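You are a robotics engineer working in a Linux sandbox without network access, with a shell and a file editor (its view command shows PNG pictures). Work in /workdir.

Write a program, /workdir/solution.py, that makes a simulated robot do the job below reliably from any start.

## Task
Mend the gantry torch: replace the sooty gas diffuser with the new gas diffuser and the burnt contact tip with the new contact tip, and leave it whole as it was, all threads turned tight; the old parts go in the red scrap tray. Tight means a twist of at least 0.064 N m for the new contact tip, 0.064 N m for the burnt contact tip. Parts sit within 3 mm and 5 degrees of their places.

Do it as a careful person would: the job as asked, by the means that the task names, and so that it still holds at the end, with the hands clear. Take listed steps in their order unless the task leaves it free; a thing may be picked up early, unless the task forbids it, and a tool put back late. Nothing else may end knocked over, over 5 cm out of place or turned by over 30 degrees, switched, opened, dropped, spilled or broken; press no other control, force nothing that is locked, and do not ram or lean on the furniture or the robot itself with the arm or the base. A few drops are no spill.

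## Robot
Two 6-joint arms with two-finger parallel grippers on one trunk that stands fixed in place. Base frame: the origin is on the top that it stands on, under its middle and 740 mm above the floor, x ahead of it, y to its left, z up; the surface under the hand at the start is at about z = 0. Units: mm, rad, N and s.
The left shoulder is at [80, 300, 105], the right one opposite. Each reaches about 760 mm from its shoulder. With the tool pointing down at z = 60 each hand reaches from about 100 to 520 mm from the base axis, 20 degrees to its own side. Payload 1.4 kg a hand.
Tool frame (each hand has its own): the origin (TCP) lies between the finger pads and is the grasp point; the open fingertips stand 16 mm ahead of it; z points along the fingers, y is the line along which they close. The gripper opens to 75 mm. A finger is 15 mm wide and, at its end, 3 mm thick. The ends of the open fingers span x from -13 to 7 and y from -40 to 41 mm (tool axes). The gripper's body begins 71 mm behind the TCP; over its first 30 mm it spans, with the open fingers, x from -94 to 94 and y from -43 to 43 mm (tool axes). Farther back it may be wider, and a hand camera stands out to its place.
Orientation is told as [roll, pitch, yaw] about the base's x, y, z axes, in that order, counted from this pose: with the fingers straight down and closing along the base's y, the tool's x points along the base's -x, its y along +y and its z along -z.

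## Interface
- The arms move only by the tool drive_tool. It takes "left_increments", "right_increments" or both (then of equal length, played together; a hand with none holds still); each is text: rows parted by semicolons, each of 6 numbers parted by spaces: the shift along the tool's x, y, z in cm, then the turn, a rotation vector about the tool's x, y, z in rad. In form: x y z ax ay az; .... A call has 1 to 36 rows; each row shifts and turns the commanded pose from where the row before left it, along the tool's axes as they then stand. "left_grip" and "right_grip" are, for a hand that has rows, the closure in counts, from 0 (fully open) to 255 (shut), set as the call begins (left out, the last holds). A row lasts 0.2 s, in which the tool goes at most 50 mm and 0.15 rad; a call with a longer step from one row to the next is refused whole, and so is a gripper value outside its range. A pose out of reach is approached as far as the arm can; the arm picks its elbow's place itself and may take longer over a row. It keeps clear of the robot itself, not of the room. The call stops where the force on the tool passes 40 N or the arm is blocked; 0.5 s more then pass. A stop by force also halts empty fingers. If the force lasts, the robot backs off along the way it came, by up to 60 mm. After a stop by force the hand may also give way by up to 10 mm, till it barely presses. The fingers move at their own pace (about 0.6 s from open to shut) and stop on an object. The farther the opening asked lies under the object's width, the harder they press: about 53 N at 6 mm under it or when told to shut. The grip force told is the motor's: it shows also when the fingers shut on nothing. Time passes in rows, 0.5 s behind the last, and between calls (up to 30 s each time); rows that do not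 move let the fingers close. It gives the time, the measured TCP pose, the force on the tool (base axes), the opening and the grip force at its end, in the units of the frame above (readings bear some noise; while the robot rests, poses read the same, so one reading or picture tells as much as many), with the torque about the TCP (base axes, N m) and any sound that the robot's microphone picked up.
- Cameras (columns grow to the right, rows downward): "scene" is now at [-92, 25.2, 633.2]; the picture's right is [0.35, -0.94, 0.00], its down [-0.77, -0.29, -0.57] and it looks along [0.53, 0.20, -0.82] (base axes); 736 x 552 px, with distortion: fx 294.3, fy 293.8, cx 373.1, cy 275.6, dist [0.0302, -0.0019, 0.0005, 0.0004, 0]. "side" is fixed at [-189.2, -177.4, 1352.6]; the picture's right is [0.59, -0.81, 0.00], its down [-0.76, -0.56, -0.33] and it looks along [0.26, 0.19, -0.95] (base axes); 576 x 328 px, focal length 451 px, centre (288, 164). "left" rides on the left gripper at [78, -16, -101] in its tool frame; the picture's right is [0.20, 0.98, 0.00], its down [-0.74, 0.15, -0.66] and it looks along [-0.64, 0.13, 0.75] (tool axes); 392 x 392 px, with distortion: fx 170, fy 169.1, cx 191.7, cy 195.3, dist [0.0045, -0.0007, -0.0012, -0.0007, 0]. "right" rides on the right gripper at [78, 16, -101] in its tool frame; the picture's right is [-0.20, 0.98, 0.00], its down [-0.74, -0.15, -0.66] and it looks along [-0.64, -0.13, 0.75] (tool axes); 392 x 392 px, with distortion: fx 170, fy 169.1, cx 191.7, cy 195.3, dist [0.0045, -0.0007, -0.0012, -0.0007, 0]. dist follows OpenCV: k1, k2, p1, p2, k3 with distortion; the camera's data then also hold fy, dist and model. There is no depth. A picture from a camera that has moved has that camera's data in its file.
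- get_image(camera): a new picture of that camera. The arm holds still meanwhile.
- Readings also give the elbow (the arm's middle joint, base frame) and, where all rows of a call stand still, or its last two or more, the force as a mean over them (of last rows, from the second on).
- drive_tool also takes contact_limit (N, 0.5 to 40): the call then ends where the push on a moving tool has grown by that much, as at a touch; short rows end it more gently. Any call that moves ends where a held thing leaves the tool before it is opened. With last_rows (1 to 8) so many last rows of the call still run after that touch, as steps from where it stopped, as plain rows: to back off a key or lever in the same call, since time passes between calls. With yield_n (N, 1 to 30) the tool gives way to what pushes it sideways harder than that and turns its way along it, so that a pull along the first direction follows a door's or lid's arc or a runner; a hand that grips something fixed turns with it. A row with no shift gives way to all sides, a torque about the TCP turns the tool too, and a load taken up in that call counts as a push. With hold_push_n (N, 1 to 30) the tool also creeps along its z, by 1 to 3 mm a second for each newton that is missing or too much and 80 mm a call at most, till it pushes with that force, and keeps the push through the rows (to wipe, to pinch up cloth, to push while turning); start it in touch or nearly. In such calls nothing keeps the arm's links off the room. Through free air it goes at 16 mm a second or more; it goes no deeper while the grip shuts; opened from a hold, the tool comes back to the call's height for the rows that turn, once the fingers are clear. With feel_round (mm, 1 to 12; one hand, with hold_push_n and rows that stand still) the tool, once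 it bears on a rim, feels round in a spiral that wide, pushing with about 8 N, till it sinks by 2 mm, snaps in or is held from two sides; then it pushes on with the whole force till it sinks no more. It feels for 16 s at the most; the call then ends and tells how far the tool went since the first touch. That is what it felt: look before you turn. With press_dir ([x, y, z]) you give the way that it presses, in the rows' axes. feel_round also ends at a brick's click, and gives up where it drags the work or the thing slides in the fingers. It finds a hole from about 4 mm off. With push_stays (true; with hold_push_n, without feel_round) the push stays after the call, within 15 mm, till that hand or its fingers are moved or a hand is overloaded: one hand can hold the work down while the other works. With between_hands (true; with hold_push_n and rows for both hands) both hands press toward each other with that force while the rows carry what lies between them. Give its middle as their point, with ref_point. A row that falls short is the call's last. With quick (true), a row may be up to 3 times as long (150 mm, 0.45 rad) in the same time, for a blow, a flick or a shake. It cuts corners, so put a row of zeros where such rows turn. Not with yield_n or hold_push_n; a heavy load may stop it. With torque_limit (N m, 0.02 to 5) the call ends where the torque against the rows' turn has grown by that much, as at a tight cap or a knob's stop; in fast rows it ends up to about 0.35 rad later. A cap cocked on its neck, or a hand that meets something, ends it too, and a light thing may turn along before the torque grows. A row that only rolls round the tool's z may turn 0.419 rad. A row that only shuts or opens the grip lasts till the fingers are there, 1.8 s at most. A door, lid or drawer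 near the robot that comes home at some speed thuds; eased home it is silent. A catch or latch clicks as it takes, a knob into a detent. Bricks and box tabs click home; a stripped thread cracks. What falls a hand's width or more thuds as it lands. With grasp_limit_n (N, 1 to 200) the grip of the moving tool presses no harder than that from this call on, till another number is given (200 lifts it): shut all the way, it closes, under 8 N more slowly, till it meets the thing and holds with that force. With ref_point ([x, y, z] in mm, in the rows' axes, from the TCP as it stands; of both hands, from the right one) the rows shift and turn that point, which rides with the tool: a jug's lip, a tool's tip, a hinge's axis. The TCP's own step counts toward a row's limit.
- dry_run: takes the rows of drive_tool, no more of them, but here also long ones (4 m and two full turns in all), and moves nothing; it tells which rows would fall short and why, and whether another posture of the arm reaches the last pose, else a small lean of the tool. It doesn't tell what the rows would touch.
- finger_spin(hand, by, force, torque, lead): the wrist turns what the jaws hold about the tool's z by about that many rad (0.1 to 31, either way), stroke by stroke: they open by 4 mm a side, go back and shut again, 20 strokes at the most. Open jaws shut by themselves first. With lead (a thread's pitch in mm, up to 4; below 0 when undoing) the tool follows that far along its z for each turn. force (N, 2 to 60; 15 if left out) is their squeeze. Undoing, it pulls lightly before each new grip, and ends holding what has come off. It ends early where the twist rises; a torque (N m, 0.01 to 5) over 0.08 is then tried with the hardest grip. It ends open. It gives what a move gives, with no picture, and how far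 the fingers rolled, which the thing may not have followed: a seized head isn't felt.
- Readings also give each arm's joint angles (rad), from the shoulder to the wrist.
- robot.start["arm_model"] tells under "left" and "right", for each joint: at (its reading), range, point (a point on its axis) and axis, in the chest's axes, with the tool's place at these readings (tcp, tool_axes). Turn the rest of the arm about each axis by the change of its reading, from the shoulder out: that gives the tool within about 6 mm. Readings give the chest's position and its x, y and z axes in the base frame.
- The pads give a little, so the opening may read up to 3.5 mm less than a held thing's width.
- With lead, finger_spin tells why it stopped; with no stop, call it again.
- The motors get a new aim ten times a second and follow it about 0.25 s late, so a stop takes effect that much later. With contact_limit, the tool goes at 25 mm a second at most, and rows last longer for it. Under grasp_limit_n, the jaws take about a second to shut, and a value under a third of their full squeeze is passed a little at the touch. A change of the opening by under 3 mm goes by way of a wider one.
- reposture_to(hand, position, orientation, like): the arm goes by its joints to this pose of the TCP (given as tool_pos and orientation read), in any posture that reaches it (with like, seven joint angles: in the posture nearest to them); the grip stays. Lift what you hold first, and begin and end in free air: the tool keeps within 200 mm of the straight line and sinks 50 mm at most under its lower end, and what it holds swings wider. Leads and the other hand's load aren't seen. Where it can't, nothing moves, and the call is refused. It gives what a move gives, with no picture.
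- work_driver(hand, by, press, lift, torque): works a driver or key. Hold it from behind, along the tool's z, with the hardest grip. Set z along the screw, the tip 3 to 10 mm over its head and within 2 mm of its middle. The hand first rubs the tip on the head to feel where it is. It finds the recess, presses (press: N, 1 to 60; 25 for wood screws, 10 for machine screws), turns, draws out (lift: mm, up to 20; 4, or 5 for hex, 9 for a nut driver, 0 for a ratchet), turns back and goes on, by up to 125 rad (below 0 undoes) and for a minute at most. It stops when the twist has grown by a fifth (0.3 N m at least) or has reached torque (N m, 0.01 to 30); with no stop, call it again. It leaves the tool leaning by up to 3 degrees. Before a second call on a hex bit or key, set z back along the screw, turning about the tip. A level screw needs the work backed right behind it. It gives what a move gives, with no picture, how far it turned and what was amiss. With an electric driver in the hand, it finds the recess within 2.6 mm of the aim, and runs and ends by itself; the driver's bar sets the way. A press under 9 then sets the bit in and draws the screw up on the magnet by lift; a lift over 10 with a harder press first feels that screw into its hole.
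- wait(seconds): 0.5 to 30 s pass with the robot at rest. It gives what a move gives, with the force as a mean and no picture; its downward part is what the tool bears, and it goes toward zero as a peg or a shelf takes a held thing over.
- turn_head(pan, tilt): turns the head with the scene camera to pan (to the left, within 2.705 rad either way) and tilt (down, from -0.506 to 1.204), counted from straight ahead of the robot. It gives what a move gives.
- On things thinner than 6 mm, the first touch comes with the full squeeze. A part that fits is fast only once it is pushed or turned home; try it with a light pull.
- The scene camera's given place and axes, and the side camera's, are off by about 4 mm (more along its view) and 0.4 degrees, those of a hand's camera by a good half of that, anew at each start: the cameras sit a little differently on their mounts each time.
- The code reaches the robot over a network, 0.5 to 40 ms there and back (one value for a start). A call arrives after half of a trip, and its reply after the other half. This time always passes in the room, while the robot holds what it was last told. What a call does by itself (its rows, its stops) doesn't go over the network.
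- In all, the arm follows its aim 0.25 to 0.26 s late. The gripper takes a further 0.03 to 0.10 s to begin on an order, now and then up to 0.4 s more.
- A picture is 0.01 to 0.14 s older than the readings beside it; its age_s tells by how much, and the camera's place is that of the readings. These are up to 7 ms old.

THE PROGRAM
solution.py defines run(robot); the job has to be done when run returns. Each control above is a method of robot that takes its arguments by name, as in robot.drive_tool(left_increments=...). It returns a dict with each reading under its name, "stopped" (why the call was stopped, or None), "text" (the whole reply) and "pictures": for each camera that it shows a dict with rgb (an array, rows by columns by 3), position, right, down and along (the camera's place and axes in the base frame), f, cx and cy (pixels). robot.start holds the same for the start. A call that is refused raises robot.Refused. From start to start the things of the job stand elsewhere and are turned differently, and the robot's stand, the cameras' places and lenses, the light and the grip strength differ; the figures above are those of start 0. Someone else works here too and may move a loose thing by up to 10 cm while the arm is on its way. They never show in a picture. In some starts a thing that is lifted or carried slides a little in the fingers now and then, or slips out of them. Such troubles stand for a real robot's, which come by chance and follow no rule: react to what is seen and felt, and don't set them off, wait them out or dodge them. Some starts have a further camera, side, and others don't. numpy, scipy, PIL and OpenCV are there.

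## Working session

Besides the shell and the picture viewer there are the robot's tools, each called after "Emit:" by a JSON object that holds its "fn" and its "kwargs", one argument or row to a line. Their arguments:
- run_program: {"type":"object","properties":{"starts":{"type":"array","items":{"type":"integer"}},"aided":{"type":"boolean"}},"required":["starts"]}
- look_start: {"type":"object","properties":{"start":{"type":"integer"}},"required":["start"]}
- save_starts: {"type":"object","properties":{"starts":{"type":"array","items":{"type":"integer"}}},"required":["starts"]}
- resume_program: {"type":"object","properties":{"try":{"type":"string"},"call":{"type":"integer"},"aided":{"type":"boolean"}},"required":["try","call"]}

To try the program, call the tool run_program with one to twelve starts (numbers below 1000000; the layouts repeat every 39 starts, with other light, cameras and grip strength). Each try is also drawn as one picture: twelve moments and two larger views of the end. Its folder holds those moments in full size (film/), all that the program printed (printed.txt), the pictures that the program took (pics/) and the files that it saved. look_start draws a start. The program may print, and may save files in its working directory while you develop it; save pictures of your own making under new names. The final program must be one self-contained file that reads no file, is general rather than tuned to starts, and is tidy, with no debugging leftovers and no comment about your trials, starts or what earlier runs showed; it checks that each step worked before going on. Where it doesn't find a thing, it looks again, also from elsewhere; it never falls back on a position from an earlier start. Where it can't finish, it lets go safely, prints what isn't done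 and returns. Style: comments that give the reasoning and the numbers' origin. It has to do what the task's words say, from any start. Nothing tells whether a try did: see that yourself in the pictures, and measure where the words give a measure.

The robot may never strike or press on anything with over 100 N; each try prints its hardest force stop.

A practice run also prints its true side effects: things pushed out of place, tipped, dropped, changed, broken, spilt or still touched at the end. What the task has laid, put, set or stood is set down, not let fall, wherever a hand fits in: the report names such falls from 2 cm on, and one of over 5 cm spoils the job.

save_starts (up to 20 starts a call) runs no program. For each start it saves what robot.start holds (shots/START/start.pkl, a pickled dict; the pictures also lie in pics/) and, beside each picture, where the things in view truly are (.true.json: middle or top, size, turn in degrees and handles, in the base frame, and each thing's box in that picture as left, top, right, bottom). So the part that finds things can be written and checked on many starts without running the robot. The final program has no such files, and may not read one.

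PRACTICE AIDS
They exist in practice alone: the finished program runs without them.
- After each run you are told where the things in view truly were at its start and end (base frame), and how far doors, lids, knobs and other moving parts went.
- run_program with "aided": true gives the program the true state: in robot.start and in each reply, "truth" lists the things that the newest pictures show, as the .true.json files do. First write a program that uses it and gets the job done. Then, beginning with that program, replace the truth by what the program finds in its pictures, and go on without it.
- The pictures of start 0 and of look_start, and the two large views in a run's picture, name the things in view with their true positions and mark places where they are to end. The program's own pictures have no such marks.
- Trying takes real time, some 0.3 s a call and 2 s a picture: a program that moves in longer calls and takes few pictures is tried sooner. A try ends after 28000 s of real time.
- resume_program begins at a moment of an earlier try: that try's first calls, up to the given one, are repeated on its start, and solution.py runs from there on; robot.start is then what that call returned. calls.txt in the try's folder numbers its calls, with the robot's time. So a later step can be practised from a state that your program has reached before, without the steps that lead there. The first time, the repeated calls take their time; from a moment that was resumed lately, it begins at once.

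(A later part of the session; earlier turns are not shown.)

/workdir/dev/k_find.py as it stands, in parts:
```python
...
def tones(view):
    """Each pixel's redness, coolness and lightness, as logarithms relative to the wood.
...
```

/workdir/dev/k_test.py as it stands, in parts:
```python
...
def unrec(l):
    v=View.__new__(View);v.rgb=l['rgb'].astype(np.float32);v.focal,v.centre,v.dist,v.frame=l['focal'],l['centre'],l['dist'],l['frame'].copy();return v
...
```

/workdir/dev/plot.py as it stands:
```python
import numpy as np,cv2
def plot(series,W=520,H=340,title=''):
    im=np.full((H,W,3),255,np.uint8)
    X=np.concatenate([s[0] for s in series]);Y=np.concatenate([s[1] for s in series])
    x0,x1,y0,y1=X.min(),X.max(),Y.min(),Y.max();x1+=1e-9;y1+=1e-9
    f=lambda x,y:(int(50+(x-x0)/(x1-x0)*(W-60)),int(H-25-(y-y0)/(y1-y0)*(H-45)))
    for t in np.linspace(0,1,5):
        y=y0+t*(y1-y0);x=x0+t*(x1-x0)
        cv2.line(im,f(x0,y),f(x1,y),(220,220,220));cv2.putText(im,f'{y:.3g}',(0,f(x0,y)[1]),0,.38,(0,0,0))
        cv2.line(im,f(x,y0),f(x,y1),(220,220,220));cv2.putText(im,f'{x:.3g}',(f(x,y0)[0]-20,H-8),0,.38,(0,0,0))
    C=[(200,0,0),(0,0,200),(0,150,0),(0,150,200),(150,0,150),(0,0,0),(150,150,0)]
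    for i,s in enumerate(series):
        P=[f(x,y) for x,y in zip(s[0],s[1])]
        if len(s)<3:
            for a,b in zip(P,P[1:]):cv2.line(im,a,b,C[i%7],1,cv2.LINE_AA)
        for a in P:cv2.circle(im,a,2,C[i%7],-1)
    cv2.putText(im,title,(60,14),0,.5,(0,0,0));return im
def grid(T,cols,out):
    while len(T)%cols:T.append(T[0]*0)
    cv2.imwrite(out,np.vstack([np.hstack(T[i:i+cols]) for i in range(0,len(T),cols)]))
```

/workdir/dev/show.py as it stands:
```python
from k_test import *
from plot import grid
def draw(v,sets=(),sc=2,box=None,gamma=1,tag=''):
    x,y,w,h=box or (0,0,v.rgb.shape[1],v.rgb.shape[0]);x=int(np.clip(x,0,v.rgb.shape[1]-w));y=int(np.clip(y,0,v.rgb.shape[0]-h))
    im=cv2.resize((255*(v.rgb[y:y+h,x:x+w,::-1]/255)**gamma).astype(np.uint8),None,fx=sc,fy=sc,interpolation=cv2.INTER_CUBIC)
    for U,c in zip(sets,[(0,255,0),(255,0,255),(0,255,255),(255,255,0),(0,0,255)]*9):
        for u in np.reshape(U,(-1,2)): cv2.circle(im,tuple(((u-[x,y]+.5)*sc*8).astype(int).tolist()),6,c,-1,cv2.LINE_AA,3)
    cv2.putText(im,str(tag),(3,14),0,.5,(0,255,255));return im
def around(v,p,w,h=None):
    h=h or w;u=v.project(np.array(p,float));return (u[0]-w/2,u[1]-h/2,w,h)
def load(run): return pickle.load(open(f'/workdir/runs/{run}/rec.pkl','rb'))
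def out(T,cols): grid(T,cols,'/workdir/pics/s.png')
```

```bash
cd /workdir/dev; cat k_job.py
```

```text
from k_cell import *

# ---------------------------------------------------------------------------
# Handling the parts
# ---------------------------------------------------------------------------

# Where a part's axis crosses the pads (tool frame). A lying tip is too thin for the deep grip;
# the corner grip is for one that stands close against something.
DEEP_GRIP, SHALLOW_GRIP, CORNER_GRIP = np.array([(-1, 0, 8), (1, 0, 12.5), (-2, 0, 11.5)])
# The fingers' angle to the part's axis, best first. A lean of 0.28 keeps the wrist off its
# limit. A lying part is held slantwise, so that the hand is still above it once it is upright.
UPRIGHT_LEANS = (0.28, 0.42, 0.15, 0.56, 0.7, 0.85, 1.0)
CORNER_LEANS = (0.72, 0.85)  # from 0.7 on, the fingers' slanting edge stays behind their tips
RAISING_LEANS = (1.05, 1.2, 1.35)
LYING_LEANS = (-1.3, 1.85, -1.1, 2.0, 2.15, 1.35, 2.3)
SLACKS = (9, 3)  # mm; friction's lead puts the command up to 8 mm beyond the hand
GRIP_FORCE = 30  # N; the nozzle's O-rings take 12 N to pull

Way = namedtuple("Way", "cost spin hand hover")
Plan = namedtuple("Plan", "cost arm held opening way arc", defaults=[()])


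class Replan(Trouble):
    """A closer look has shown a thing to lie otherwise; its new place is known."""


def about_axis(angle):
    return pose(rotation=turn(UP * angle))


def grips_on(part, leans, point=DEEP_GRIP):
    """A part's poses in the tool frame."""
    return [inverse(hand_at(part.grip * UP, 0, lean) @ pose(-point)) for lean in leans]


class Handler(Cell):
    def ways(self, room, part, frame, held, opening, twist=0.0):
        """The ways to hold a part at `frame`, spun about its axis, each with a hover pose to
        come from; cheapest first. With `twist`, the hand must be free to turn that much more."""
        shut = hand_spheres(room.arm.name, part.width)
        both = np.vstack([shut, hand_spheres(room.arm.name, opening)])
        on_torch = frame[2, 3] > 50
        # Where the part already lies, it can't be in the way of anything.
        counts = [not on_torch and (frame is not part.frame or room.gaps(sphere[None]).min() > 0)
                  for sphere in part.spheres(frame)]
        spheres = np.vstack([both, part.spheres(held)[counts]])
        ways = []
        for spin in HEADINGS:
            hand = frame @ about_axis(spin) @ inverse(held)
            if abs(hand[2, 1]) > 0.12:  # the jaws stay level
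                continue
            # A part that has slid deep between the fingers can be let go a little above its place.
            cost = room.cost(hand if on_torch or frame is part.frame else raised(hand, 3), spheres)
            if twist and np.isfinite(cost):
                cost += 0.3 * room.cost(about_axis(twist) @ hand, spheres)
            if not np.isfinite(cost):
                continue
            if on_torch:  # straight up, till the part and the open fingers are clear of the rest
                exits = [(0.0, UP * (97 if part is self.nozzle else 48))]
            else:  # straight up, or back along the fingers and up
                exits = [(back + (75 - length) / 5, length * unit(UP - back * hand[:3, 2]))
                         for back in (0, 0.5, 1.7) for length in (75, 50)]
            best = np.inf, None
            for extra, away in exits:
                if extra < best[0]:
                    extra += np.mean([room.cost(pose(share * away) @ hand, spheres) for share in (0.25, 0.55, 1)])
                    best = min(best, (extra, away), key=lambda entry: entry[0])
            if best[1] is not None:
                ways.append(Way(cost + best[0], spin, hand, pose(best[1]) @ hand))
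        return sorted(ways, key=lambda way: way.cost)

    def plans(self, part, grips, goals, twist=0.0):
        """The ways to take a part so that it can be brought to one of goals(arm), cheapest first."""
        plans, rooms = [], [self.room(arm, part) for arm in self.arms]
        for rank, held in enumerate(grips):
            for room in rooms:
                for opening, narrow in (part.width + 18, 0), (part.width + 9, 6):
                    picks = self.ways(room, part, part.frame, held, opening)
                    if picks:
                        break
                places = picks and next(filter(None, (self.ways(room, part, goal, held, part.width + 10, twist)
                                                      for goal in goals(room.arm))), None)
                for pick in picks if places else ():
                    # The nozzle is to keep its turn, so it wants the same spin at both ends.
                    place = min(way.cost + 15 * (part is self.nozzle and way.spin != pick.spin) for way in places)
                    blind = 20 * sum(room.hides(part.centre, hand) for hand in (pick.hover, pick.hand))
                    plans.append(Plan(pick.cost + place + narrow + blind * (not part.mounted) + 4 * rank,
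                                      room.arm, held, opening, pick))
            if rank and len(plans) > 3 and min(plan.cost for plan in plans) < 4 * rank + 16:
                break
        return sorted(plans, key=lambda plan: plan.cost)

    def approach(self, part, plans):
        """Brings an open hand to the hover pose of the first plan that the robot allows."""
        for slack, plan in product(SLACKS, plans[:15]):
            if any(arm is not plan.arm and not is_parked(arm) for arm in self.arms):
                self.park()
            if abs(plan.arm.opening - plan.opening) > 2:
                plan.arm.jaws(plan.opening)
            if self.travel(plan.arm, plan.way.hover, *plan.arc[::-1], plan.way.hand, slack=slack):
                return plan
        raise Trouble(f"no hand gets at the {part.name}")

    def shut_on(self, arm, part, force=GRIP_FORCE):
        arm.jaws(0, force)
        self.check_grip(arm, part)

    def check_grip(self, arm, part):
        if not arm.holds(part):
            raise Trouble(f"the {part.name} is not in the fingers")

    def lift(self, arm, part, hover, stride=12.0):
        """Takes a gripped part away; from here on it counts as the arm's load."""
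        held = inverse(arm.hand) @ part.frame
        # The pads have centred it and set it parallel to themselves.
        axis = unit(held[:3, 2] * [1, 0, 1])
        arm.held = pose(carry(held, part.grip * UP) * [1, 0, 1] - part.grip * axis,
                        np.c_[np.cross(LEFTWARD, axis), LEFTWARD, axis])
        arm.load, part.frame, part.mounted = part, None, False
        self.taken_from = heading_of(arm.hand)
        arm.move(hover, stride=stride, free=False)
        self.check_grip(arm, part)

    def measure_load(self, arm, view):
        """Fits the held part's place between the pads. It may have slid farther than one fit
        reaches, so fits start from several places along its axis. The nozzle's O-rings may also
        have tilted it; a picture tells that to some 0.05 rad, so it is believed from 0.09 rad on."""
        part, before = arm.load, arm.hand @ arm.held
        fits = [part.fit_outline(view, arm, before @ pose(slid * UP), (0.7, 0.4, 2.5, 0.005, 0.005))
                for slid in (0, -4, -8, -12, 4)]
        merits = [agreeing * (0.2 + self.share_seen(view, part, frame)) for frame, agreeing in fits]
        frame, agreeing = fits[np.argmax(merits * np.array([1.25, 1, 1, 1, 1]))]
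        if part is self.nozzle:
            tilted, more = part.fit_outline(view, arm, frame, (1.0, 0.4, 3.0, 0.005, 0.1))
            if norm(tilted[:3, 2] - before[:3, 2]) > 0.09:
                frame, agreeing = tilted, more
        self.fitted = step_of(inverse(before) @ frame), agreeing  # dev
        if agreeing > 15:
            arm.held = inverse(arm.hand) @ frame

    def pick_up(self, part, plans):
        """Takes a loose part. It is looked for again from the hover pose and from just above it,
        since only there the arm's errors cancel, and since someone may have moved it."""
        plan = self.approach(part, plans)
        arm, planned = plan.arm, part.frame
        away = plan.way.hover[:3, 3] - plan.way.hand[:3, 3]
        near = np.clip((part.length - part.grip + 16 if part.standing else 30) / away[2], 0.35, 0.8)

        def aim():
            change = part.frame @ inverse(planned)
            if norm(part.centre - carry(planned, part.middle)) > 20 or norm(turn_of(change[:3, :3])) > 0.4:
                raise Replan(f"the {part.name} lies otherwise than it seemed")
            return change @ plan.way.hand

        if not self.sees(self.look(arm), part, arm):
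            part.refuted.append(part.centre)
            part.frame = None
            raise Trouble(f"the {part.name} is no longer there")
        arm.move(pose(near * away) @ aim(), stride=10.0)
        view = self.look(arm)
        if unit(view.eye - part.centre)[2] > STEEP_SIGHT:
            self.sees(view, part, arm)
        # At a lying part the fingertips end on the bench, and stick there; so they are trimmed above it.
        hand, short = aim(), 0 if part.standing else 5
        arm.move(pose(short * away / away[2]) @ hand, stride=10.0)
        arm.settle(raised(hand, short), 0.8, carry(plan.held, part.grip * UP), height=1.0)
        if short:
            arm.move(hand, stride=3.0, free=False)
        self.shut_on(arm, part)
        self.lift(arm, part, pose(away) @ arm.hand)
        return arm

    def take_off(self, part, plans):
        """Pulls the nozzle or a diffuser off the torch."""
        plan = self.approach(part, plans)
        arm, way = plan.arm, plan.way
        self.look(arm)
        self.grip_on_torch(arm, part, way.hand, plan.held)
        self.lift(arm, part, way.hover)
        if arm.hand[2, 3] < way.hover[2, 3] - 8:
            raise Trouble(f"the {part.name} does not come off")
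        return arm

    def grip_on_torch(self, arm, part, hand, held, force=GRIP_FORCE):
        arm.move(hand, stride=10.0)
        arm.settle(hand, 0.7, carry(held, part.grip * UP))
        try:
            self.shut_on(arm, part, force)
        except Trouble:
            part.mounted, part.frame = False, None
            raise

    def bring(self, arm, goals, twist=0.0, count=1):
        """Carries the load to hover over one of the goal frames; gives the frame, the way and a view."""
        part, room = arm.load, self.room(arm)
        goals = iter(goals)
        while True:
            batch = [goal for _, goal in zip(range(count), goals)]
            if not batch:
                raise Trouble(f"the {part.name} can't be brought to its place")
            options = [(way.cost + 15 * (part is self.nozzle and abs(wrapped(way.spin - self.taken_from)) > 0.15), goal, way)
                       for goal in batch for way in self.ways(room, part, goal, arm.held, part.width + 10, twist)]
            for slack, (_, goal, way) in product(SLACKS, sorted(options, key=lambda option: option[0])[:8]):
                if self.travel(arm, way.hover, way.hand, slack=slack):
                    self.check_grip(arm, part)
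                    view = self.look(arm)
                    self.measure_load(arm, view)
                    return goal, way, view

    def let_go(self, arm, part, away):
        """Lets the joints' push fall off, opens and withdraws."""
        arm.follow([arm.link], free=False)
        arm.jaws(part.width + 13)
        arm.load = None
        arm.move(pose(away) @ arm.hand, stride=12.0)

    def set_down(self, arm, goal, way):
        """Lowers the load onto a level. The aim lies 3 mm deeper, for the arm's errors; the
        soft joints make a light touch of it."""
        part = arm.load
        hand = goal @ about_axis(way.spin) @ inverse(arm.held)
        arm.move(raised(hand, 12), stride=12.0)
        arm.move(raised(hand, -3), stride=4.0, free=False)
        self.check_grip(arm, part)
        part.frame, part.votes = pose((arm.hand @ arm.held)[:3, 3] * FLAT + goal[2, 3] * UP, goal[:3, :3]), 0
        self.let_go(arm, part, way.hover[:3, 3] - way.hand[:3, 3])

    def spots_for(self, arm, part, postures, count=6):
        for spot in self.free_spots(arm, part)[:3 * count:3]:
            for posture in postures:
                yield pose(spot - carry(posture, part.middle) * FLAT) @ posture

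    def put_aside(self, arm):
        part = arm.load
        self.set_down(arm, *self.bring(arm, self.spots_for(arm, part, part.postures[:1] + part.postures[1::3]))[:2])

    def stages(self, part, grips, goals, twist):
        """Frames on open bench from which a part can go straight to its goal, best first."""
        now, scored = part.frame, []
        postures = part.postures[:1] if part.standing else part.postures[1::3]
        for frame in [frame for arm in self.arms for frame in self.spots_for(arm, part, postures, 2)]:
            part.frame = frame
            scored += [(plan.cost, frame) for plan in self.plans(part, grips[:3], goals, twist)[:1]]
        part.frame = now
        return [frame for _, frame in sorted(scored, key=lambda entry: entry[0])]

    def fetch(self, part, goals, upright=True, twist=0.0):
        """Gets a loose part into a hand that can bring it to one of goals(arm). Where no grip
        suits both places, the part is first laid out on open bench."""
        for _ in range(5):
            self.park()
            if part.standing:
                grips = level = grips_on(part, UPRIGHT_LEANS) + grips_on(part, CORNER_LEANS, CORNER_GRIP)
            else:
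                point = DEEP_GRIP if part.width > 15 else SHALLOW_GRIP
                level = grips_on(part, LYING_LEANS, point)
                grips = grips_on(part, RAISING_LEANS, point) if upright else level
            try:
                plans = self.plans(part, grips, goals, twist)
                if plans:
                    return self.pick_up(part, plans)
                stages = self.stages(part, grips, goals, twist)
                plans = self.plans(part, level, lambda arm: stages)
                if not plans:  # perhaps it lies otherwise than it seemed
                    if not self.confirm(part, []):
                        self.search(part)
                    continue
                arm = self.pick_up(part, plans)
                self.set_down(arm, *self.bring(arm, stages, count=8)[:2])
            except Replan:
                self.rise()
        raise Trouble(f"no good grip on the {part.name} is found")

    def rise(self):
        """Takes any hand that is down among things straight up."""
        for arm in self.arms:
            if not (is_parked(arm) and arm.in_step):
                hand = arm.hand
                over_torch = norm(hand[:2, 3]) < 40
                top = (222 if arm.load is self.nozzle else 175) if over_torch else 95
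                for height in np.arange(top - hand[2, 3], 5, -15):
                    if in_range(arm.angles_for(raised(hand, height))):
                        arm.move(raised(hand, height), stride=12.0, free=False)
                        break
                if not arm.in_step:
                    arm.get_in_step()
```

```bash
cd /workdir/dev; cat k_steps.py; cat probe_drop.py; cat t10.py; cat v.py
```

```text
from k_job import *

# ---------------------------------------------------------------------------
# The job
# ---------------------------------------------------------------------------

HOLDER_TOP = 101.0
PITCH = 1.0  # mm; a right-hand thread of four turns
FIRST_TWIST = -np.radians(45)
# Places to try for an opening, in steps along and across the hand's heading. The camera
# measures a held part well across its line of sight, less well along it.
HOPS = [(0, 0), (0, 0), (1, 0), (-1, 0), (0, 0), (2, 0), (-2, 0), (0, 1), (0, -1),
        (1, 1), (-1, -1), (1, -1), (-1, 1), (3, 0), (-3, 0)]
HOP = 1.7  # mm; the chamfers catch a part from about 1.4 mm off
# Squeezed with 22 N, the hexagon slips round in the pads near 0.3 N m, which spares the
# thread. The twist is read to about 0.03 N m, so one that reads 0.17 N m over the joints'
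# friction is well above the 0.064 N m that are asked.
TIGHTENING_FORCE, TIGHT_TWIST = 22, 0.17


class Job(Handler):
    # -- threads

    def turning_plans(self, part, way_round, goals=None):
        """Plans whose arc turns the tip by two flats, or by one where there is no room for that."""
        plans, opening = [], part.width + 17
        for rank, held in enumerate(grips_on(part, (0.28, 0.42, 0.18))):
            for arm in self.arms:
                room = self.room(arm, part)
                ways = {way.spin: way for way in self.ways(room, part, part.frame, held, opening)}
                stranded = goals and not any(self.ways(room, part, goal, held, opening) for goal in goals(arm))
                for first, steps in np.ndindex(len(HEADINGS), 9):
                    arc = [ways.get(HEADINGS[(first + way_round * i) % len(HEADINGS)]) for i in range(steps + 1)]
                    if steps in (4, 8) and all(arc):
                        cost = np.mean([way.cost for way in arc]) + 3 * rank + 25 * (steps == 4) + 60 * bool(stranded)
                        plans.append(Plan(cost, arm, held, opening, arc[0], [way.hand for way in arc]))
        return sorted(plans, key=lambda plan: plan.cost)

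    def holds_fast(self, arm):
        """A light pull: a thread keeps the hand within a millimetre, else it rises by 4 to 8."""
        arm.follow([arm.link], free=False)
        before = arm.hand
        arm.move(raised(before, 8), stride=4.0, free=False)
        self.rose = arm.hand[2, 3] - before[2, 3]  # dev
        return arm.hand[2, 3] - before[2, 3] < 2.8

    def swing_back(self, plan, arc):
        plan.arm.jaws(plan.opening)
        plan.arm.move(*arc[::-1], stride=35.0)

    def unscrew(self, part, goals):
        """Turns the tip out stroke by stroke, and ends holding it."""
        plan = self.approach(part, self.turning_plans(part, 1, goals))
        arm, planned = plan.arm, part.frame[2, 3]
        gain = PITCH * (len(plan.arc) - 1) / len(HEADINGS)
        for stroke in range(int(8 * PITCH / gain)):
            arc = [raised(hand, part.frame[2, 3] - planned) for hand in plan.arc]
            if stroke % 4 == 0:
                self.look(arm)
            self.grip_on_torch(arm, part, arc[0], plan.held)
            arm.move(*[raised(hand, gain) for hand in arc[1:]], stride=35.0, free=False)
            part.frame = raised(part.frame, min(gain, part.seat + part.play - part.frame[2, 3]))
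            if part.frame[2, 3] > part.seat + 2.5:
                held = inverse(arm.hand) @ part.frame
                if not self.holds_fast(arm):
                    part.frame = arm.hand @ held
                    self.lift(arm, part, raised(arc[-1], 45))
                    return arm
            arm.follow([arm.link], free=False)
            self.swing_back(plan, arc[:-1])
        raise Trouble(f"the {part.name} does not come out")

    def tighten(self, part):
        """Turns the tip in until two strokes in a row meet the twist of its seat."""
        plan = self.approach(part, self.turning_plans(part, -1))
        arm, planned, felt = plan.arm, part.frame[2, 3], 0
        gain = PITCH * (len(plan.arc) - 1) / len(HEADINGS)

        def twist_at(hand):
            arm.move(hand, stride=35.0, free=False)
            return arm.reply[arm.name + "_ft_torque"][2]

        self.look(arm)
        arm.move(plan.arc[0], stride=10.0)
        friction = max(np.mean([twist_at(hand) for hand in plan.arc[1:]]), 0.03)  # with open jaws
        self.friction = friction  # dev
        self.swing_back(plan, plan.arc[:-1])
        for stroke in range(int(8 * PITCH / gain)):
            arc = [raised(hand, part.frame[2, 3] - planned) for hand in plan.arc]
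            if stroke % 4 == 3:
                self.look(arm)
            overdue = stroke * gain > part.play + 1  # then the pads may be slipping early
            self.grip_on_torch(arm, part, arc[0], plan.held, TIGHTENING_FORCE * (1.6 if overdue else 1))
            self.twists = []  # dev
            if part.frame[2, 3] > part.seat + 1.2:
                step = len(arc) - 1
                arm.move(*[raised(hand, -1.5) for hand in arc[1:]], stride=35.0, free=False)
            else:  # the twist shows for some 20 degrees before the hexagon slips; it is read every 15
                for step in range(1, len(arc)):
                    twist = twist_at(raised(arc[step], -1.5)) - friction
                    self.twists.append(round(twist, 2))  # dev
                    if twist > TIGHT_TWIST:
                        break
                felt = felt + 1 if twist > TIGHT_TWIST else 0
            part.frame = raised(part.frame, max(-gain, part.seat - part.frame[2, 3]))
            if felt == 2:
                arm.jaws(plan.opening)
                arm.move(raised(arm.hand, 45), stride=12.0)
                return arm
            self.swing_back(plan, arc[:step])
        raise Trouble(f"the {part.name} does not get tight")

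    # -- putting parts on

    def foot_height(self, arm):
        return (arm.hand @ arm.held)[2, 3]

    def tries(self, arm, entry, depth, twist=0.0):
        """Brings the load over the torch and lowers it at one place after another, aiming
        `depth` below the height `entry` at which it may catch. Yields each time, with the
        hand's pose for its foot at height 0."""
        part = arm.load
        _, way, _ = self.bring(arm, [part.home], twist)
        clear = max(entry, *(other.seat + other.length for other in self.things if other.mounted), HOLDER_TOP) + 5
        for count, offset in enumerate(HOPS):
            if count in (5, 10):  # it may have slid since it was measured
                arm.move(raised(arm.hand, way.hover[2, 3] - arm.hand[2, 3]), stride=10.0)
                self.measure_load(arm, self.look(arm))
            hand = about_axis(way.spin) @ pose((*HOP * np.array(offset), 0)) @ inverse(arm.held)
            if count % 5 == 0:
                arm.move(raised(hand, clear), stride=10.0)
                self.look(arm)
                arm.settle(raised(hand, clear), 0.8, arm.held[:3, 3])
            arm.move(raised(hand, entry + 4), stride=10.0)
            arm.settle(raised(hand, entry + 4), 0.5, arm.held[:3, 3], height=1.2)
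            arm.move(raised(hand, entry - depth), stride=3.0, free=False)
            self.check_grip(arm, part)
            stopped_at = self.foot_height(arm)
            yield hand
            if count < 2 and abs(stopped_at - entry) < 4:
                # It stood on the rim, whose height is known. That tells where it sits along the
                # camera's line of sight (doubt 2 mm; the height is felt to 0.5 mm).
                sight = unit(carry(arm.held, part.middle) - arm.mount[:3, 3])
                rise = sight @ hand[2, :3]
                arm.held = pose(sight * (entry - stopped_at) * rise / (rise**2 + (0.5 / 2) ** 2)) @ arm.held
            arm.move(raised(arm.hand, entry + 5 - self.foot_height(arm)), stride=4.0, free=False)
        raise Trouble(f"the {part.name} does not go on")

    def leave_mounted(self, arm):
        part = arm.load
        part.mounted, part.frame = True, raised(part.home, part.play)
        self.let_go(arm, part, 55 * UP)

    def slide_on(self, arm, entry):
        """Slides the diffuser or the nozzle down the torch until it rests."""
        part = arm.load
        rest, jams = part.seat + part.play, 0
        for hand in self.tries(arm, entry, 8):
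            if self.foot_height(arm) < entry - 3.5:
                arm.move(raised(hand, rest - 3), stride=4.0, free=False)
                if self.foot_height(arm) < rest + 5:
                    return self.leave_mounted(arm)
                jams += 1
                if jams == 4:  # it is held aslant, and wants a fresh grip
                    raise Trouble(f"the {part.name} jams on the way down")

    def start_thread(self, arm):
        """Sets the tip into the holder and turns it, until a pull shows that the thread has it."""
        for hand in self.tries(arm, HOLDER_TOP, 7, FIRST_TWIST):
            if norm((arm.hand @ arm.held - hand @ arm.held)[:2, 3]) > 3.2:
                continue  # it has skidded along the rim
            arm.move(*[about_axis(FIRST_TWIST * i / 3) @ raised(hand, HOLDER_TOP - 7) for i in (1, 2, 3)], free=False)
            if self.holds_fast(arm):
                return self.leave_mounted(arm)

    def press_home(self, part):
        """Takes a fresh, centred grip and presses the nozzle over its O-rings. The joints give,
        so the aim goes ever deeper: one step beyond the snap, or to twice the rings' force."""
        plan = self.approach(part, self.plans(part, grips_on(part, (0.15, 0.28, 0.42)), lambda arm: [part.home]))
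        arm, hand = plan.arm, plan.way.hand
        self.look(arm)
        self.grip_on_torch(arm, part, hand, plan.held, 40)
        snapped = False
        for depth in range(14, 50, 5):
            arm.move(raised(hand, -depth), stride=4.0, free=False)
            if snapped or arm.reply[arm.name + "_ft_force"][2] > 24:
                break
            snapped = "snap" in arm.reply["text"]
        snapped = snapped or "snap" in arm.reply["text"]
        self.let_go(arm, part, 55 * UP)
        return arm, snapped

    # -- the steps; each takes up from wherever an earlier go at it ended

    def locate(self, part):
        """Brings the knowledge of the bench up to date, and finds the part if it is lost."""
        if part.frame is not None:
            self.survey()
            return
        try:
            self.search(part, self.lost_over_torch)
        except Trouble:
            if part is not self.old_diffuser:
                raise
            self.uncover(part)

    def uncover(self, part):
        """The diffuser sits loose inside the nozzle, which can take it along to the bench and
        then stands over it. So the nozzle is set somewhere else."""
        self.locate(self.nozzle)
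        arm = self.fetch(self.nozzle, lambda arm: self.spots_for(arm, self.nozzle, [pose()]))
        part.frame = pose((arm.hand @ arm.held)[:3, 3] * FLAT)
        self.put_aside(arm)
        self.search(part)

    def check_on_torch(self, arm, part, expected):
        share = self.share_seen(self.look(arm), part, part.frame if expected else part.home)
        self.share = share  # dev
        if (share > 0.5) != expected:
            part.mounted, part.frame = False, None
            raise Trouble(f"the {part.name} is {'not' if expected else 'still'} on the torch")

    def take_nozzle_off(self):
        part = self.nozzle
        self.locate(part)
        if part.mounted:
            plans = self.plans(part, grips_on(part, UPRIGHT_LEANS[:4]), lambda arm: self.spots_for(arm, part, [pose()]))
            self.put_aside(self.take_off(part, plans))
            self.search(part)

    def tray_spots(self, arm, part):
        """Places in the tray for a part, standing or lying as it is now."""
        frame = arm.hand @ arm.held if arm.load is part else part.frame
        return [self.tray.frame @ pose((0, y, Tray.FLOOR) - carry(posture, part.middle) * FLAT) @ posture
                for y in (-30, 30, 0) for posture in (part.postures[:1] if frame[2, 2] > 0.7 else part.postures[1::6])]

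    def scrap(self, part):
        self.locate(part)
        if self.tray.frame is None:
            self.search(self.tray)
        if self.in_tray(part):
            return

        def goals(arm):
            return self.tray_spots(arm, part)

        if not part.mounted:
            arm = self.fetch(part, goals, upright=False)
        elif part is self.old_tip:
            arm = self.unscrew(part, goals)
        else:
            arm = self.take_off(part, self.plans(part, grips_on(part, UPRIGHT_LEANS[:4]), goals))
        for _ in range(4):
            goal, way, view = self.bring(arm, goals(arm), count=len(goals(arm)))
            expected = self.tray.frame
            if not self.sees(view, self.tray, arm):
                self.search(self.tray)
            elif norm((self.tray.frame - expected)[:3, 3]) < 8:
                break
        else:
            raise Trouble("the scrap tray is not where it seemed")
        self.set_down(arm, goal, way)
        self.check_scrapped(arm, part)

    def check_scrapped(self, arm, part):
        view = self.look(arm)
        floor = painted(view, [Solid(pose(part.frame[:3, 3]), 0, 10, radius=40).outline()])
        size = painted(view, [carry(part.frame, piece) for piece in part.pieces]).sum()
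        share = (soot(*tones(view)) * floor * self.shown(view, arm, part)).sum() / size
        self.share = share  # dev
        if share < 0.2:
            part.frame = None
            raise Trouble(f"the {part.name} is not seen in the tray")

    def fit_diffuser(self):
        part = self.new_diffuser
        self.locate(part)
        if not part.mounted:
            arm = self.fetch(part, lambda arm: [part.home])
            self.slide_on(arm, HOLDER_TOP)
            self.check_on_torch(arm, part, True)

    def fit_tip(self):
        part = self.new_tip
        self.locate(part)
        if not part.mounted:
            self.start_thread(self.fetch(part, lambda arm: [part.home], twist=FIRST_TWIST))
            self.park()
        self.check_on_torch(self.tighten(part), part, True)

    def fit_nozzle(self):
        part = self.nozzle
        self.locate(part)
        if not part.mounted:
            self.slide_on(self.fetch(part, lambda arm: [part.home]), self.new_diffuser.seat + 20)
            self.park()
        arm, snapped = self.press_home(part)
        frame, agreeing = part.fit_outline(self.look(arm), arm, raised(part.home, 3), (0.5, 0.5, 6, 0.01, 0.01))
        self.fitted = step_of(inverse(part.home) @ frame), agreeing  # dev
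        proud = max(frame[2, 3] - part.seat, 0)  # a picture tells it to some 2 mm
        part.frame = raised(part.home, proud)
        if agreeing < 30:
            self.check_on_torch(arm, part, True)
        if proud > (5 if snapped else 2.5):
            raise Trouble("the nozzle is not home")

    def finish(self):
        """A last look at the bench, in case someone has taken the scrap out again."""
        self.scrap(self.old_tip)
        self.scrap(self.old_diffuser)
        self.park()

    def recover(self):
        """After trouble: whatever is still held is set down, and the arms are parked."""
        if self.base is None:
            return
        reply = self.robot.wait(seconds=1.5)  # jaws that have lost their part are shut by then
        for arm in self.arms:
            arm.take(reply)
            near_torch = norm(arm.hand[:2, 3]) < 40
            if not is_parked(arm):
                self.lost_over_torch = near_torch
                arm.troubled.append(arm.link)
            if arm.load and not arm.holds(arm.load):
                arm.load = None
            if not arm.load and arm.opening < 40 and (near_torch or arm.hand[2, 3] < 60):
                arm.jaws(arm.opening + 14)
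        self.rise()
        self.park()
        for arm in self.arms:
            if arm.load:
                self.put_aside(arm)
        self.park()

    def prepare(self):
        if self.base is None:
            self.set_up()
        for arm in self.arms:
            if not arm.calibrated:
                self.calibrate(arm)
        for thing in self.tray, self.new_tip, self.new_diffuser:
            if thing.frame is None:
                self.search(thing)

    def attempt(self, name, step):
        for count in range(6):
            try:
                if count:
                    self.recover()
                step()
                return True
            except (Trouble, self.robot.Refused) as trouble:
                print(f"Trouble in the step '{name}': {trouble}")
        return False

    def run(self):
        self.lost_over_torch = False
        steps = [("find the torch, the tray and the new parts", self.prepare),
                 ("take the nozzle off", self.take_nozzle_off),
                 ("put the burnt contact tip in the scrap tray", lambda: self.scrap(self.old_tip)),
                 ("put the sooty gas diffuser in the scrap tray", lambda: self.scrap(self.old_diffuser)),
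                 ("fit the new gas diffuser", self.fit_diffuser),
                 ("screw the new contact tip in tight", self.fit_tip),
                 ("put the nozzle back on", self.fit_nozzle),
                 ("check the scrap and take the hands clear", self.finish)]
        for index, (name, step) in enumerate(steps):
            if not self.attempt(name, step):
                self.attempt("let go safely", self.recover)
                print("Not done:", "; ".join(name for name, _ in steps[index:]))
                return
        print("The torch is mended.")
# practice of the recovery: the harness lets one part go in mid-carry
from wrap import *
import wrap
PLAN=[('new gas diffuser',1),('new contact tip',1),('nozzle',1),('nozzle',2),('burnt contact tip',1),('sooty gas diffuser',1)]
def run(robot):
    k=0
    while True:
        try:os.mkdir('/workdir/dev/count/%d'%k);break
        except FileExistsError:k+=1
    name,nth=PLAN[k%6];share=(.15,.5,.3,.7)[k//6%4];seen=[0]
    travel=Cell.travel
    def t(j,arm,hand,*then,**kw):
        if arm.load and arm.load.name==name and seen[0]<nth:
            f=arm.follow
            def g(path,**k):
                seen[0]+=1
                if seen[0]<nth:return f(path,**k)
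                del arm.follow
                f(path[:max(1,int(len(path)*share))],**k);arm.jaws(arm.load.width+8);arm.jaws(0,30)
                print('let go of',name,where(arm));log('DROPPED',where(arm))
                arm.lose_step(j.robot.wait(seconds=.5))
                raise Trouble('the held thing left the tool')
            arm.follow=g
            try:return travel(j,arm,hand,*then,**kw)
            finally:arm.__dict__.pop('follow',None)
        return travel(j,arm,hand,*then,**kw)
    Cell.travel=t
    wrap.run(robot)
# offline finder on recorded views: t10.py thing run_start ...
from k_steps import *
from t7 import make
from show import *
import sys
def runs(n):
    n,s=n.split('_');return f'{int(n):03d}_start{s}'
OPT=[a for a in sys.argv if a[0]=='-'];sys.argv=[a for a in sys.argv if a[0]!='-']
class Fake:
    pass
def replay(run,name,show=(),fresh=False):
    s=int(run.split('_')[1])%39;L=load(runs(run));j=make(s);th=[t for t in j.things if name in t.name][0];th.frame=None;T=[];good=[]
    real=j.arms;key={'nozzle':'long copper nozzle'}.get(th.name,th.name)
    for i,l in enumerate(L):
        v=unrec(l)
        if l['load']==th.name:
            th.frame=None;continue
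        for t in j.things:
            if t is not th:t.frame=l['things'][t.name];t.mounted=t.frame is not None and t.frame[2,3]>50
        f=l['things'][th.name]
        if f is not None and f[2,3]>50:continue
        arm=None
        if l['tag']=='survey':j.leaflet=find_leaflet(v,j.on_bench) or j.leaflet;j.arms=real
        else:
            if i<2 or (i<5 and l['h']=='left'):continue
            arm=Fake();arm.name=l['h'];arm.hand=l['hand'];arm.opening=l['opening'];arm.held=l['held']
            arm.load=l['load'] and [t for t in j.things if t.name==l['load']][0];j.arms=[a for a in real if a.name!=arm.name]
        tr=l['truth'].get(key)
        if '-f' in OPT:th.frame=None
        r=j.sees(v,th,arm);near=tr is not None and arm and norm(tr[0]-v.eye)<330 and v.inside(v.project(tr[0]),10)
        if r or near or (not arm and i<12):
            m='%s #%d %s '%(run,i,l['h'] or 'head')
            if r:
                vt=th.votes;k=vt.argmax();opp=vt[1+(k-1+18)%36] if k else vt[1:].max()
                m+='%s fit%.2f err%s votes %.2f/%.2f/up%.2f'%('up' if th.standing else 'lying%d'%np.degrees(np.arctan2(th.frame[1,2],th.frame[0,2])),th.fit,tr and (th.centre-tr[0]).round(1),vt[k],opp,vt[0])
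            else:m+='NO'
            if not r or tr is None or norm(th.centre-tr[0])>3 or '-v' in OPT:print(m)
            else:good.append(th.fit)
        if i in show:
            sh=j.shown(v,arm,th);p=tr[0] if tr else th.centre;w=90 if arm else 45
            S=[v.project(silhouette(th.profile,carry(inverse(th.frame),v.eye),3)[0],th.frame)] if r else []
            T.append(cv2.resize(draw(v,S,360//w,around(v,p,w),.8,'%s %d'%(run,i)),(360,360)))
            u=copy.copy(v);u.rgb=np.dstack([th.tone(*tones(v))*255,th.likeness(v,sh)*255,(1-sh)*200]).astype(np.float32)
            T.append(cv2.resize(draw(u,S,360//w,around(v,p,w),1),(360,360)))
    print(run,'good',len(good),np.round(np.percentile(good or [0],[0,50]),2));return T
if __name__=='__main__':
    T=[]
    for a in sys.argv[2:]:
        r,*sh=a.split(':');T+=replay(r,sys.argv[1],[int(x) for x in sh[0].split(',')] if sh else ())
    if T:out(T,4)
# v.py run idx[:box] ...   draws recorded views with the believed things
from k_steps import *
from show import draw,load,out,unrec,around
import sys,glob
def runs(n):
    n,s=n.split('_');return f'{int(n):03d}_start{s}'
PROF={'nozzle':NOZZLE,'burnt contact tip':TIP,'new contact tip':TIP,'sooty gas diffuser':DIFFUSER,'new gas diffuser':DIFFUSER}
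if __name__=='__main__':
  T=[]
  for a in sys.argv[1:]:
    if a[0]=='r':L=load(runs(a[1:]));continue
    i,*z=a.split(':');l=L[int(i)];v=unrec(l);S=[]
    F=dict(l['things'])
    if l['load']:F[l['load']]=l['hand']@l['held']
    for n,f in F.items():
        if f is not None and n in PROF:
            try:S.append(v.project(silhouette(PROF[n],carry(inverse(f),v.eye),5)[0],f))
            except Exception:pass
    if z:
        q=z[0].split(',');w=int(q[-1]);p=np.array(q[:3],float) if len(q)>1 else carry(l['hand'],(0,0,10))
        T.append(cv2.resize(draw(v,S,max(1,480//w),around(v,p,w),.8,a),(480,480)))
    else:T.append(cv2.resize(draw(v,S,2,None,.8,a),(480,480)))
  out(T,min(len(T),3))
```

```bash
cd /workdir/dev; export OMP_NUM_THREADS=1; python3 t10.py nozzle 38_50:9,10,13 38_51:71,72,74 -v 2>&1 | tail -40
```

```text
38_51 #49 left up fit0.90 err[-4.8 -5.6  0. ] votes 1.39/0.98/up1.39
38_51 #51 right up fit0.96 err[-1.1 -2.8  0. ] votes 1.56/1.20/up1.56
38_51 #53 left up fit0.98 err[-1.   5.3  0. ] votes 1.41/1.30/up1.41
38_51 #54 left up fit1.03 err[-0.3  0.1  0. ] votes 1.62/1.45/up1.62
38_51 #60 right up fit1.02 err[-0.5 -0.5  0. ] votes 1.74/1.52/up1.74
38_51 #61 right up fit1.03 err[-0.7 -0.9  0. ] votes 1.82/1.36/up1.82
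38_51 #62 right up fit1.01 err[-0.4  0.   0. ] votes 1.84/1.32/up1.84
38_51 #63 right up fit0.62 err[  5.4 -16.9   0. ] votes 1.45/1.39/up1.45
38_51 #64 right lying119 fit0.89 err[-12.5  19.6 -24.2] votes 1.49/1.41/up1.26
38_51 #65 right lying110 fit0.76 err[-11.9  24.8 -24.2] votes 0.76/0.66/up0.48
38_51 #66 right lying119 fit0.78 err[-11.8  17.8 -24.2] votes 0.76/0.73/up0.50
38_51 #67 right up fit1.02 err[-0.7  0.   0. ] votes 1.19/1.04/up1.19
38_51 #68 head up fit1.00 err[-0.5 -0.5  0. ] votes 1.41/0.85/up1.41
38_51 #69 right up fit1.01 err[-0.4 -0.3  0. ] votes 1.64/1.18/up1.64
38_51 #70 right up fit1.02 err[-0.4 -0.5 -0. ] votes 1.76/1.25/up1.76
38_51 #72 right NO
38_51 #73 right NO
38_51 #74 left NO
38_51 #75 left NO
38_51 #76 right NO
38_51 #89 right NO
38_51 #90 right NO
38_51 #91 left NO
38_51 #92 left NO
38_51 #93 right NO
38_51 #106 right NO
38_51 #107 right NO
38_51 #109 left NO
38_51 #110 right NO
38_51 #123 right NO
38_51 #124 right NO
38_51 #125 left NO
38_51 #126 left NO
38_51 #127 right NO
38_51 #140 right NO
38_51 #141 right NO
38_51 #142 left NO
38_51 #143 left NO
38_51 #144 right NO
38_51 good 0 [0. 0.]
```

View /workdir/pics/s.png

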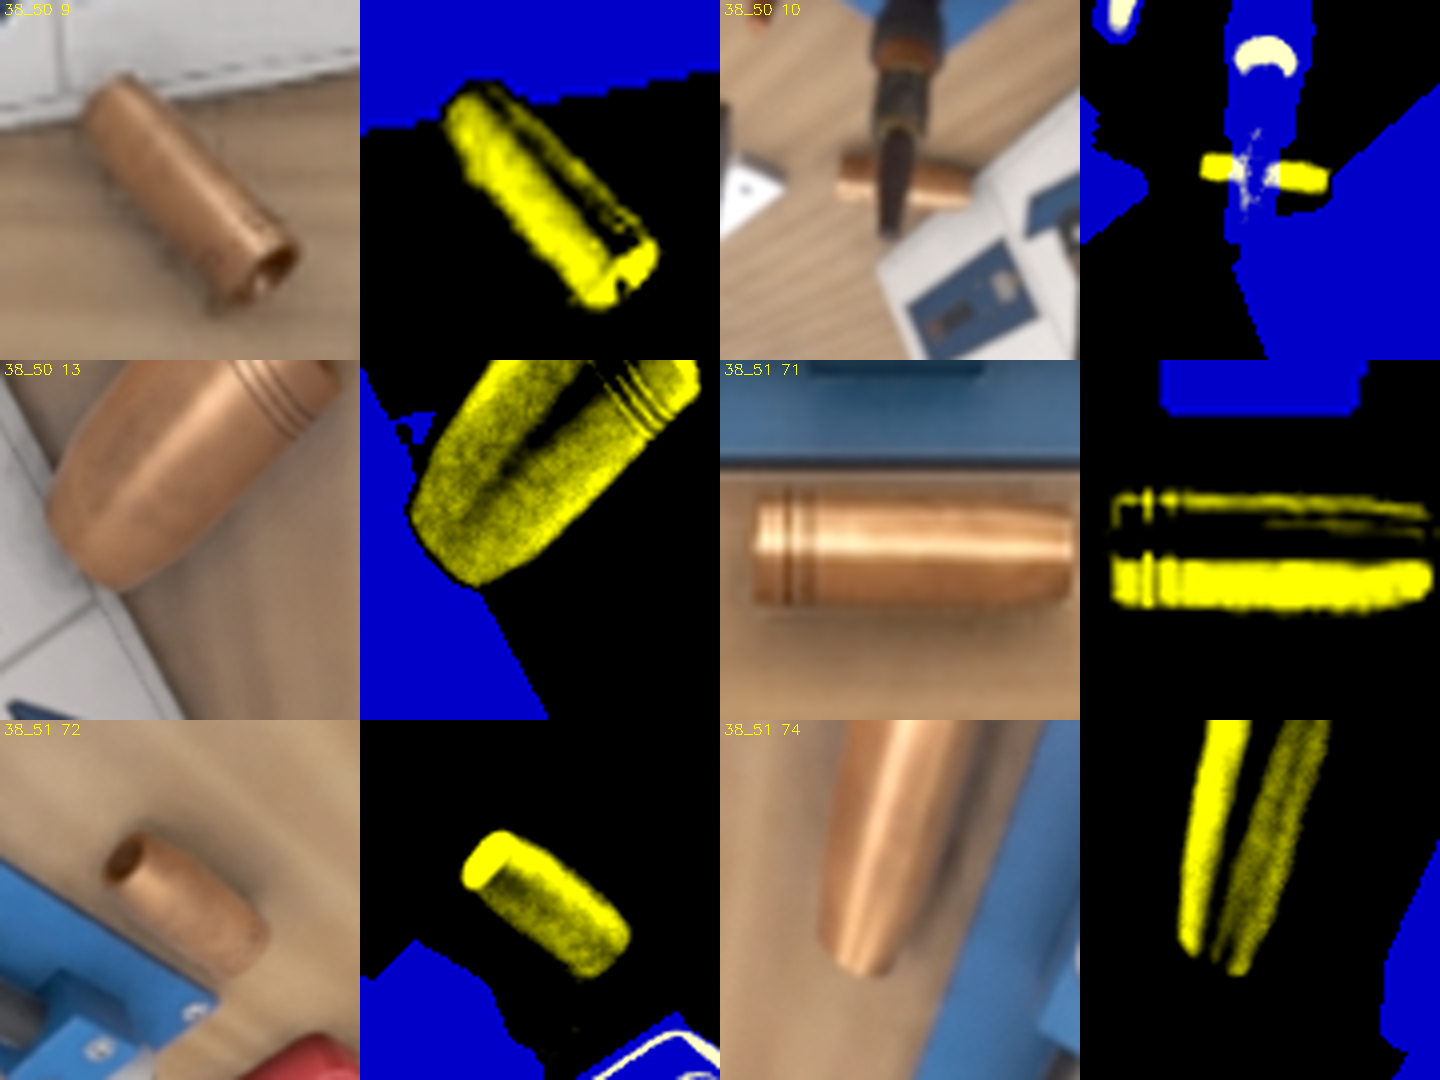

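```bash
cd /workdir/dev; cat > t18.py <<'E'
from k_steps import *
from show import *
import sys
def runs(n):
    n,s=n.split('_');return f'{int(n):03d}_start{s}'
T=[]
for a in sys.argv[1:]:
    r,sh=a.split(':');L=load(runs(r))
    for i in map(int,sh.split(',')):
        l=L[i];v=unrec(l);p=l['truth']['long copper nozzle'][0] if 'long copper nozzle' in l['truth'] else p
        w=150 if l['h'] else 70
        re,co,li=tones(v)
        for img in (v.rgb,np.dstack([np.clip(128+re*900,0,255)]*3),np.dstack([np.clip(128+co*400,0,255)]*3),np.dstack([np.clip(128+li*250,0,255)]*3)):
            u=copy.copy(v);u.rgb=img.astype(np.float32)
            T.append(cv2.resize(draw(u,[],2,around(v,p,w),1,'%s %d'%(r,i)),(240,240)))
out(T,8)
E
python3 t18.py 38_50:9,10,12,13,14 38_51:71,72,73,74,75,76,89
```

```text
(no output)
```

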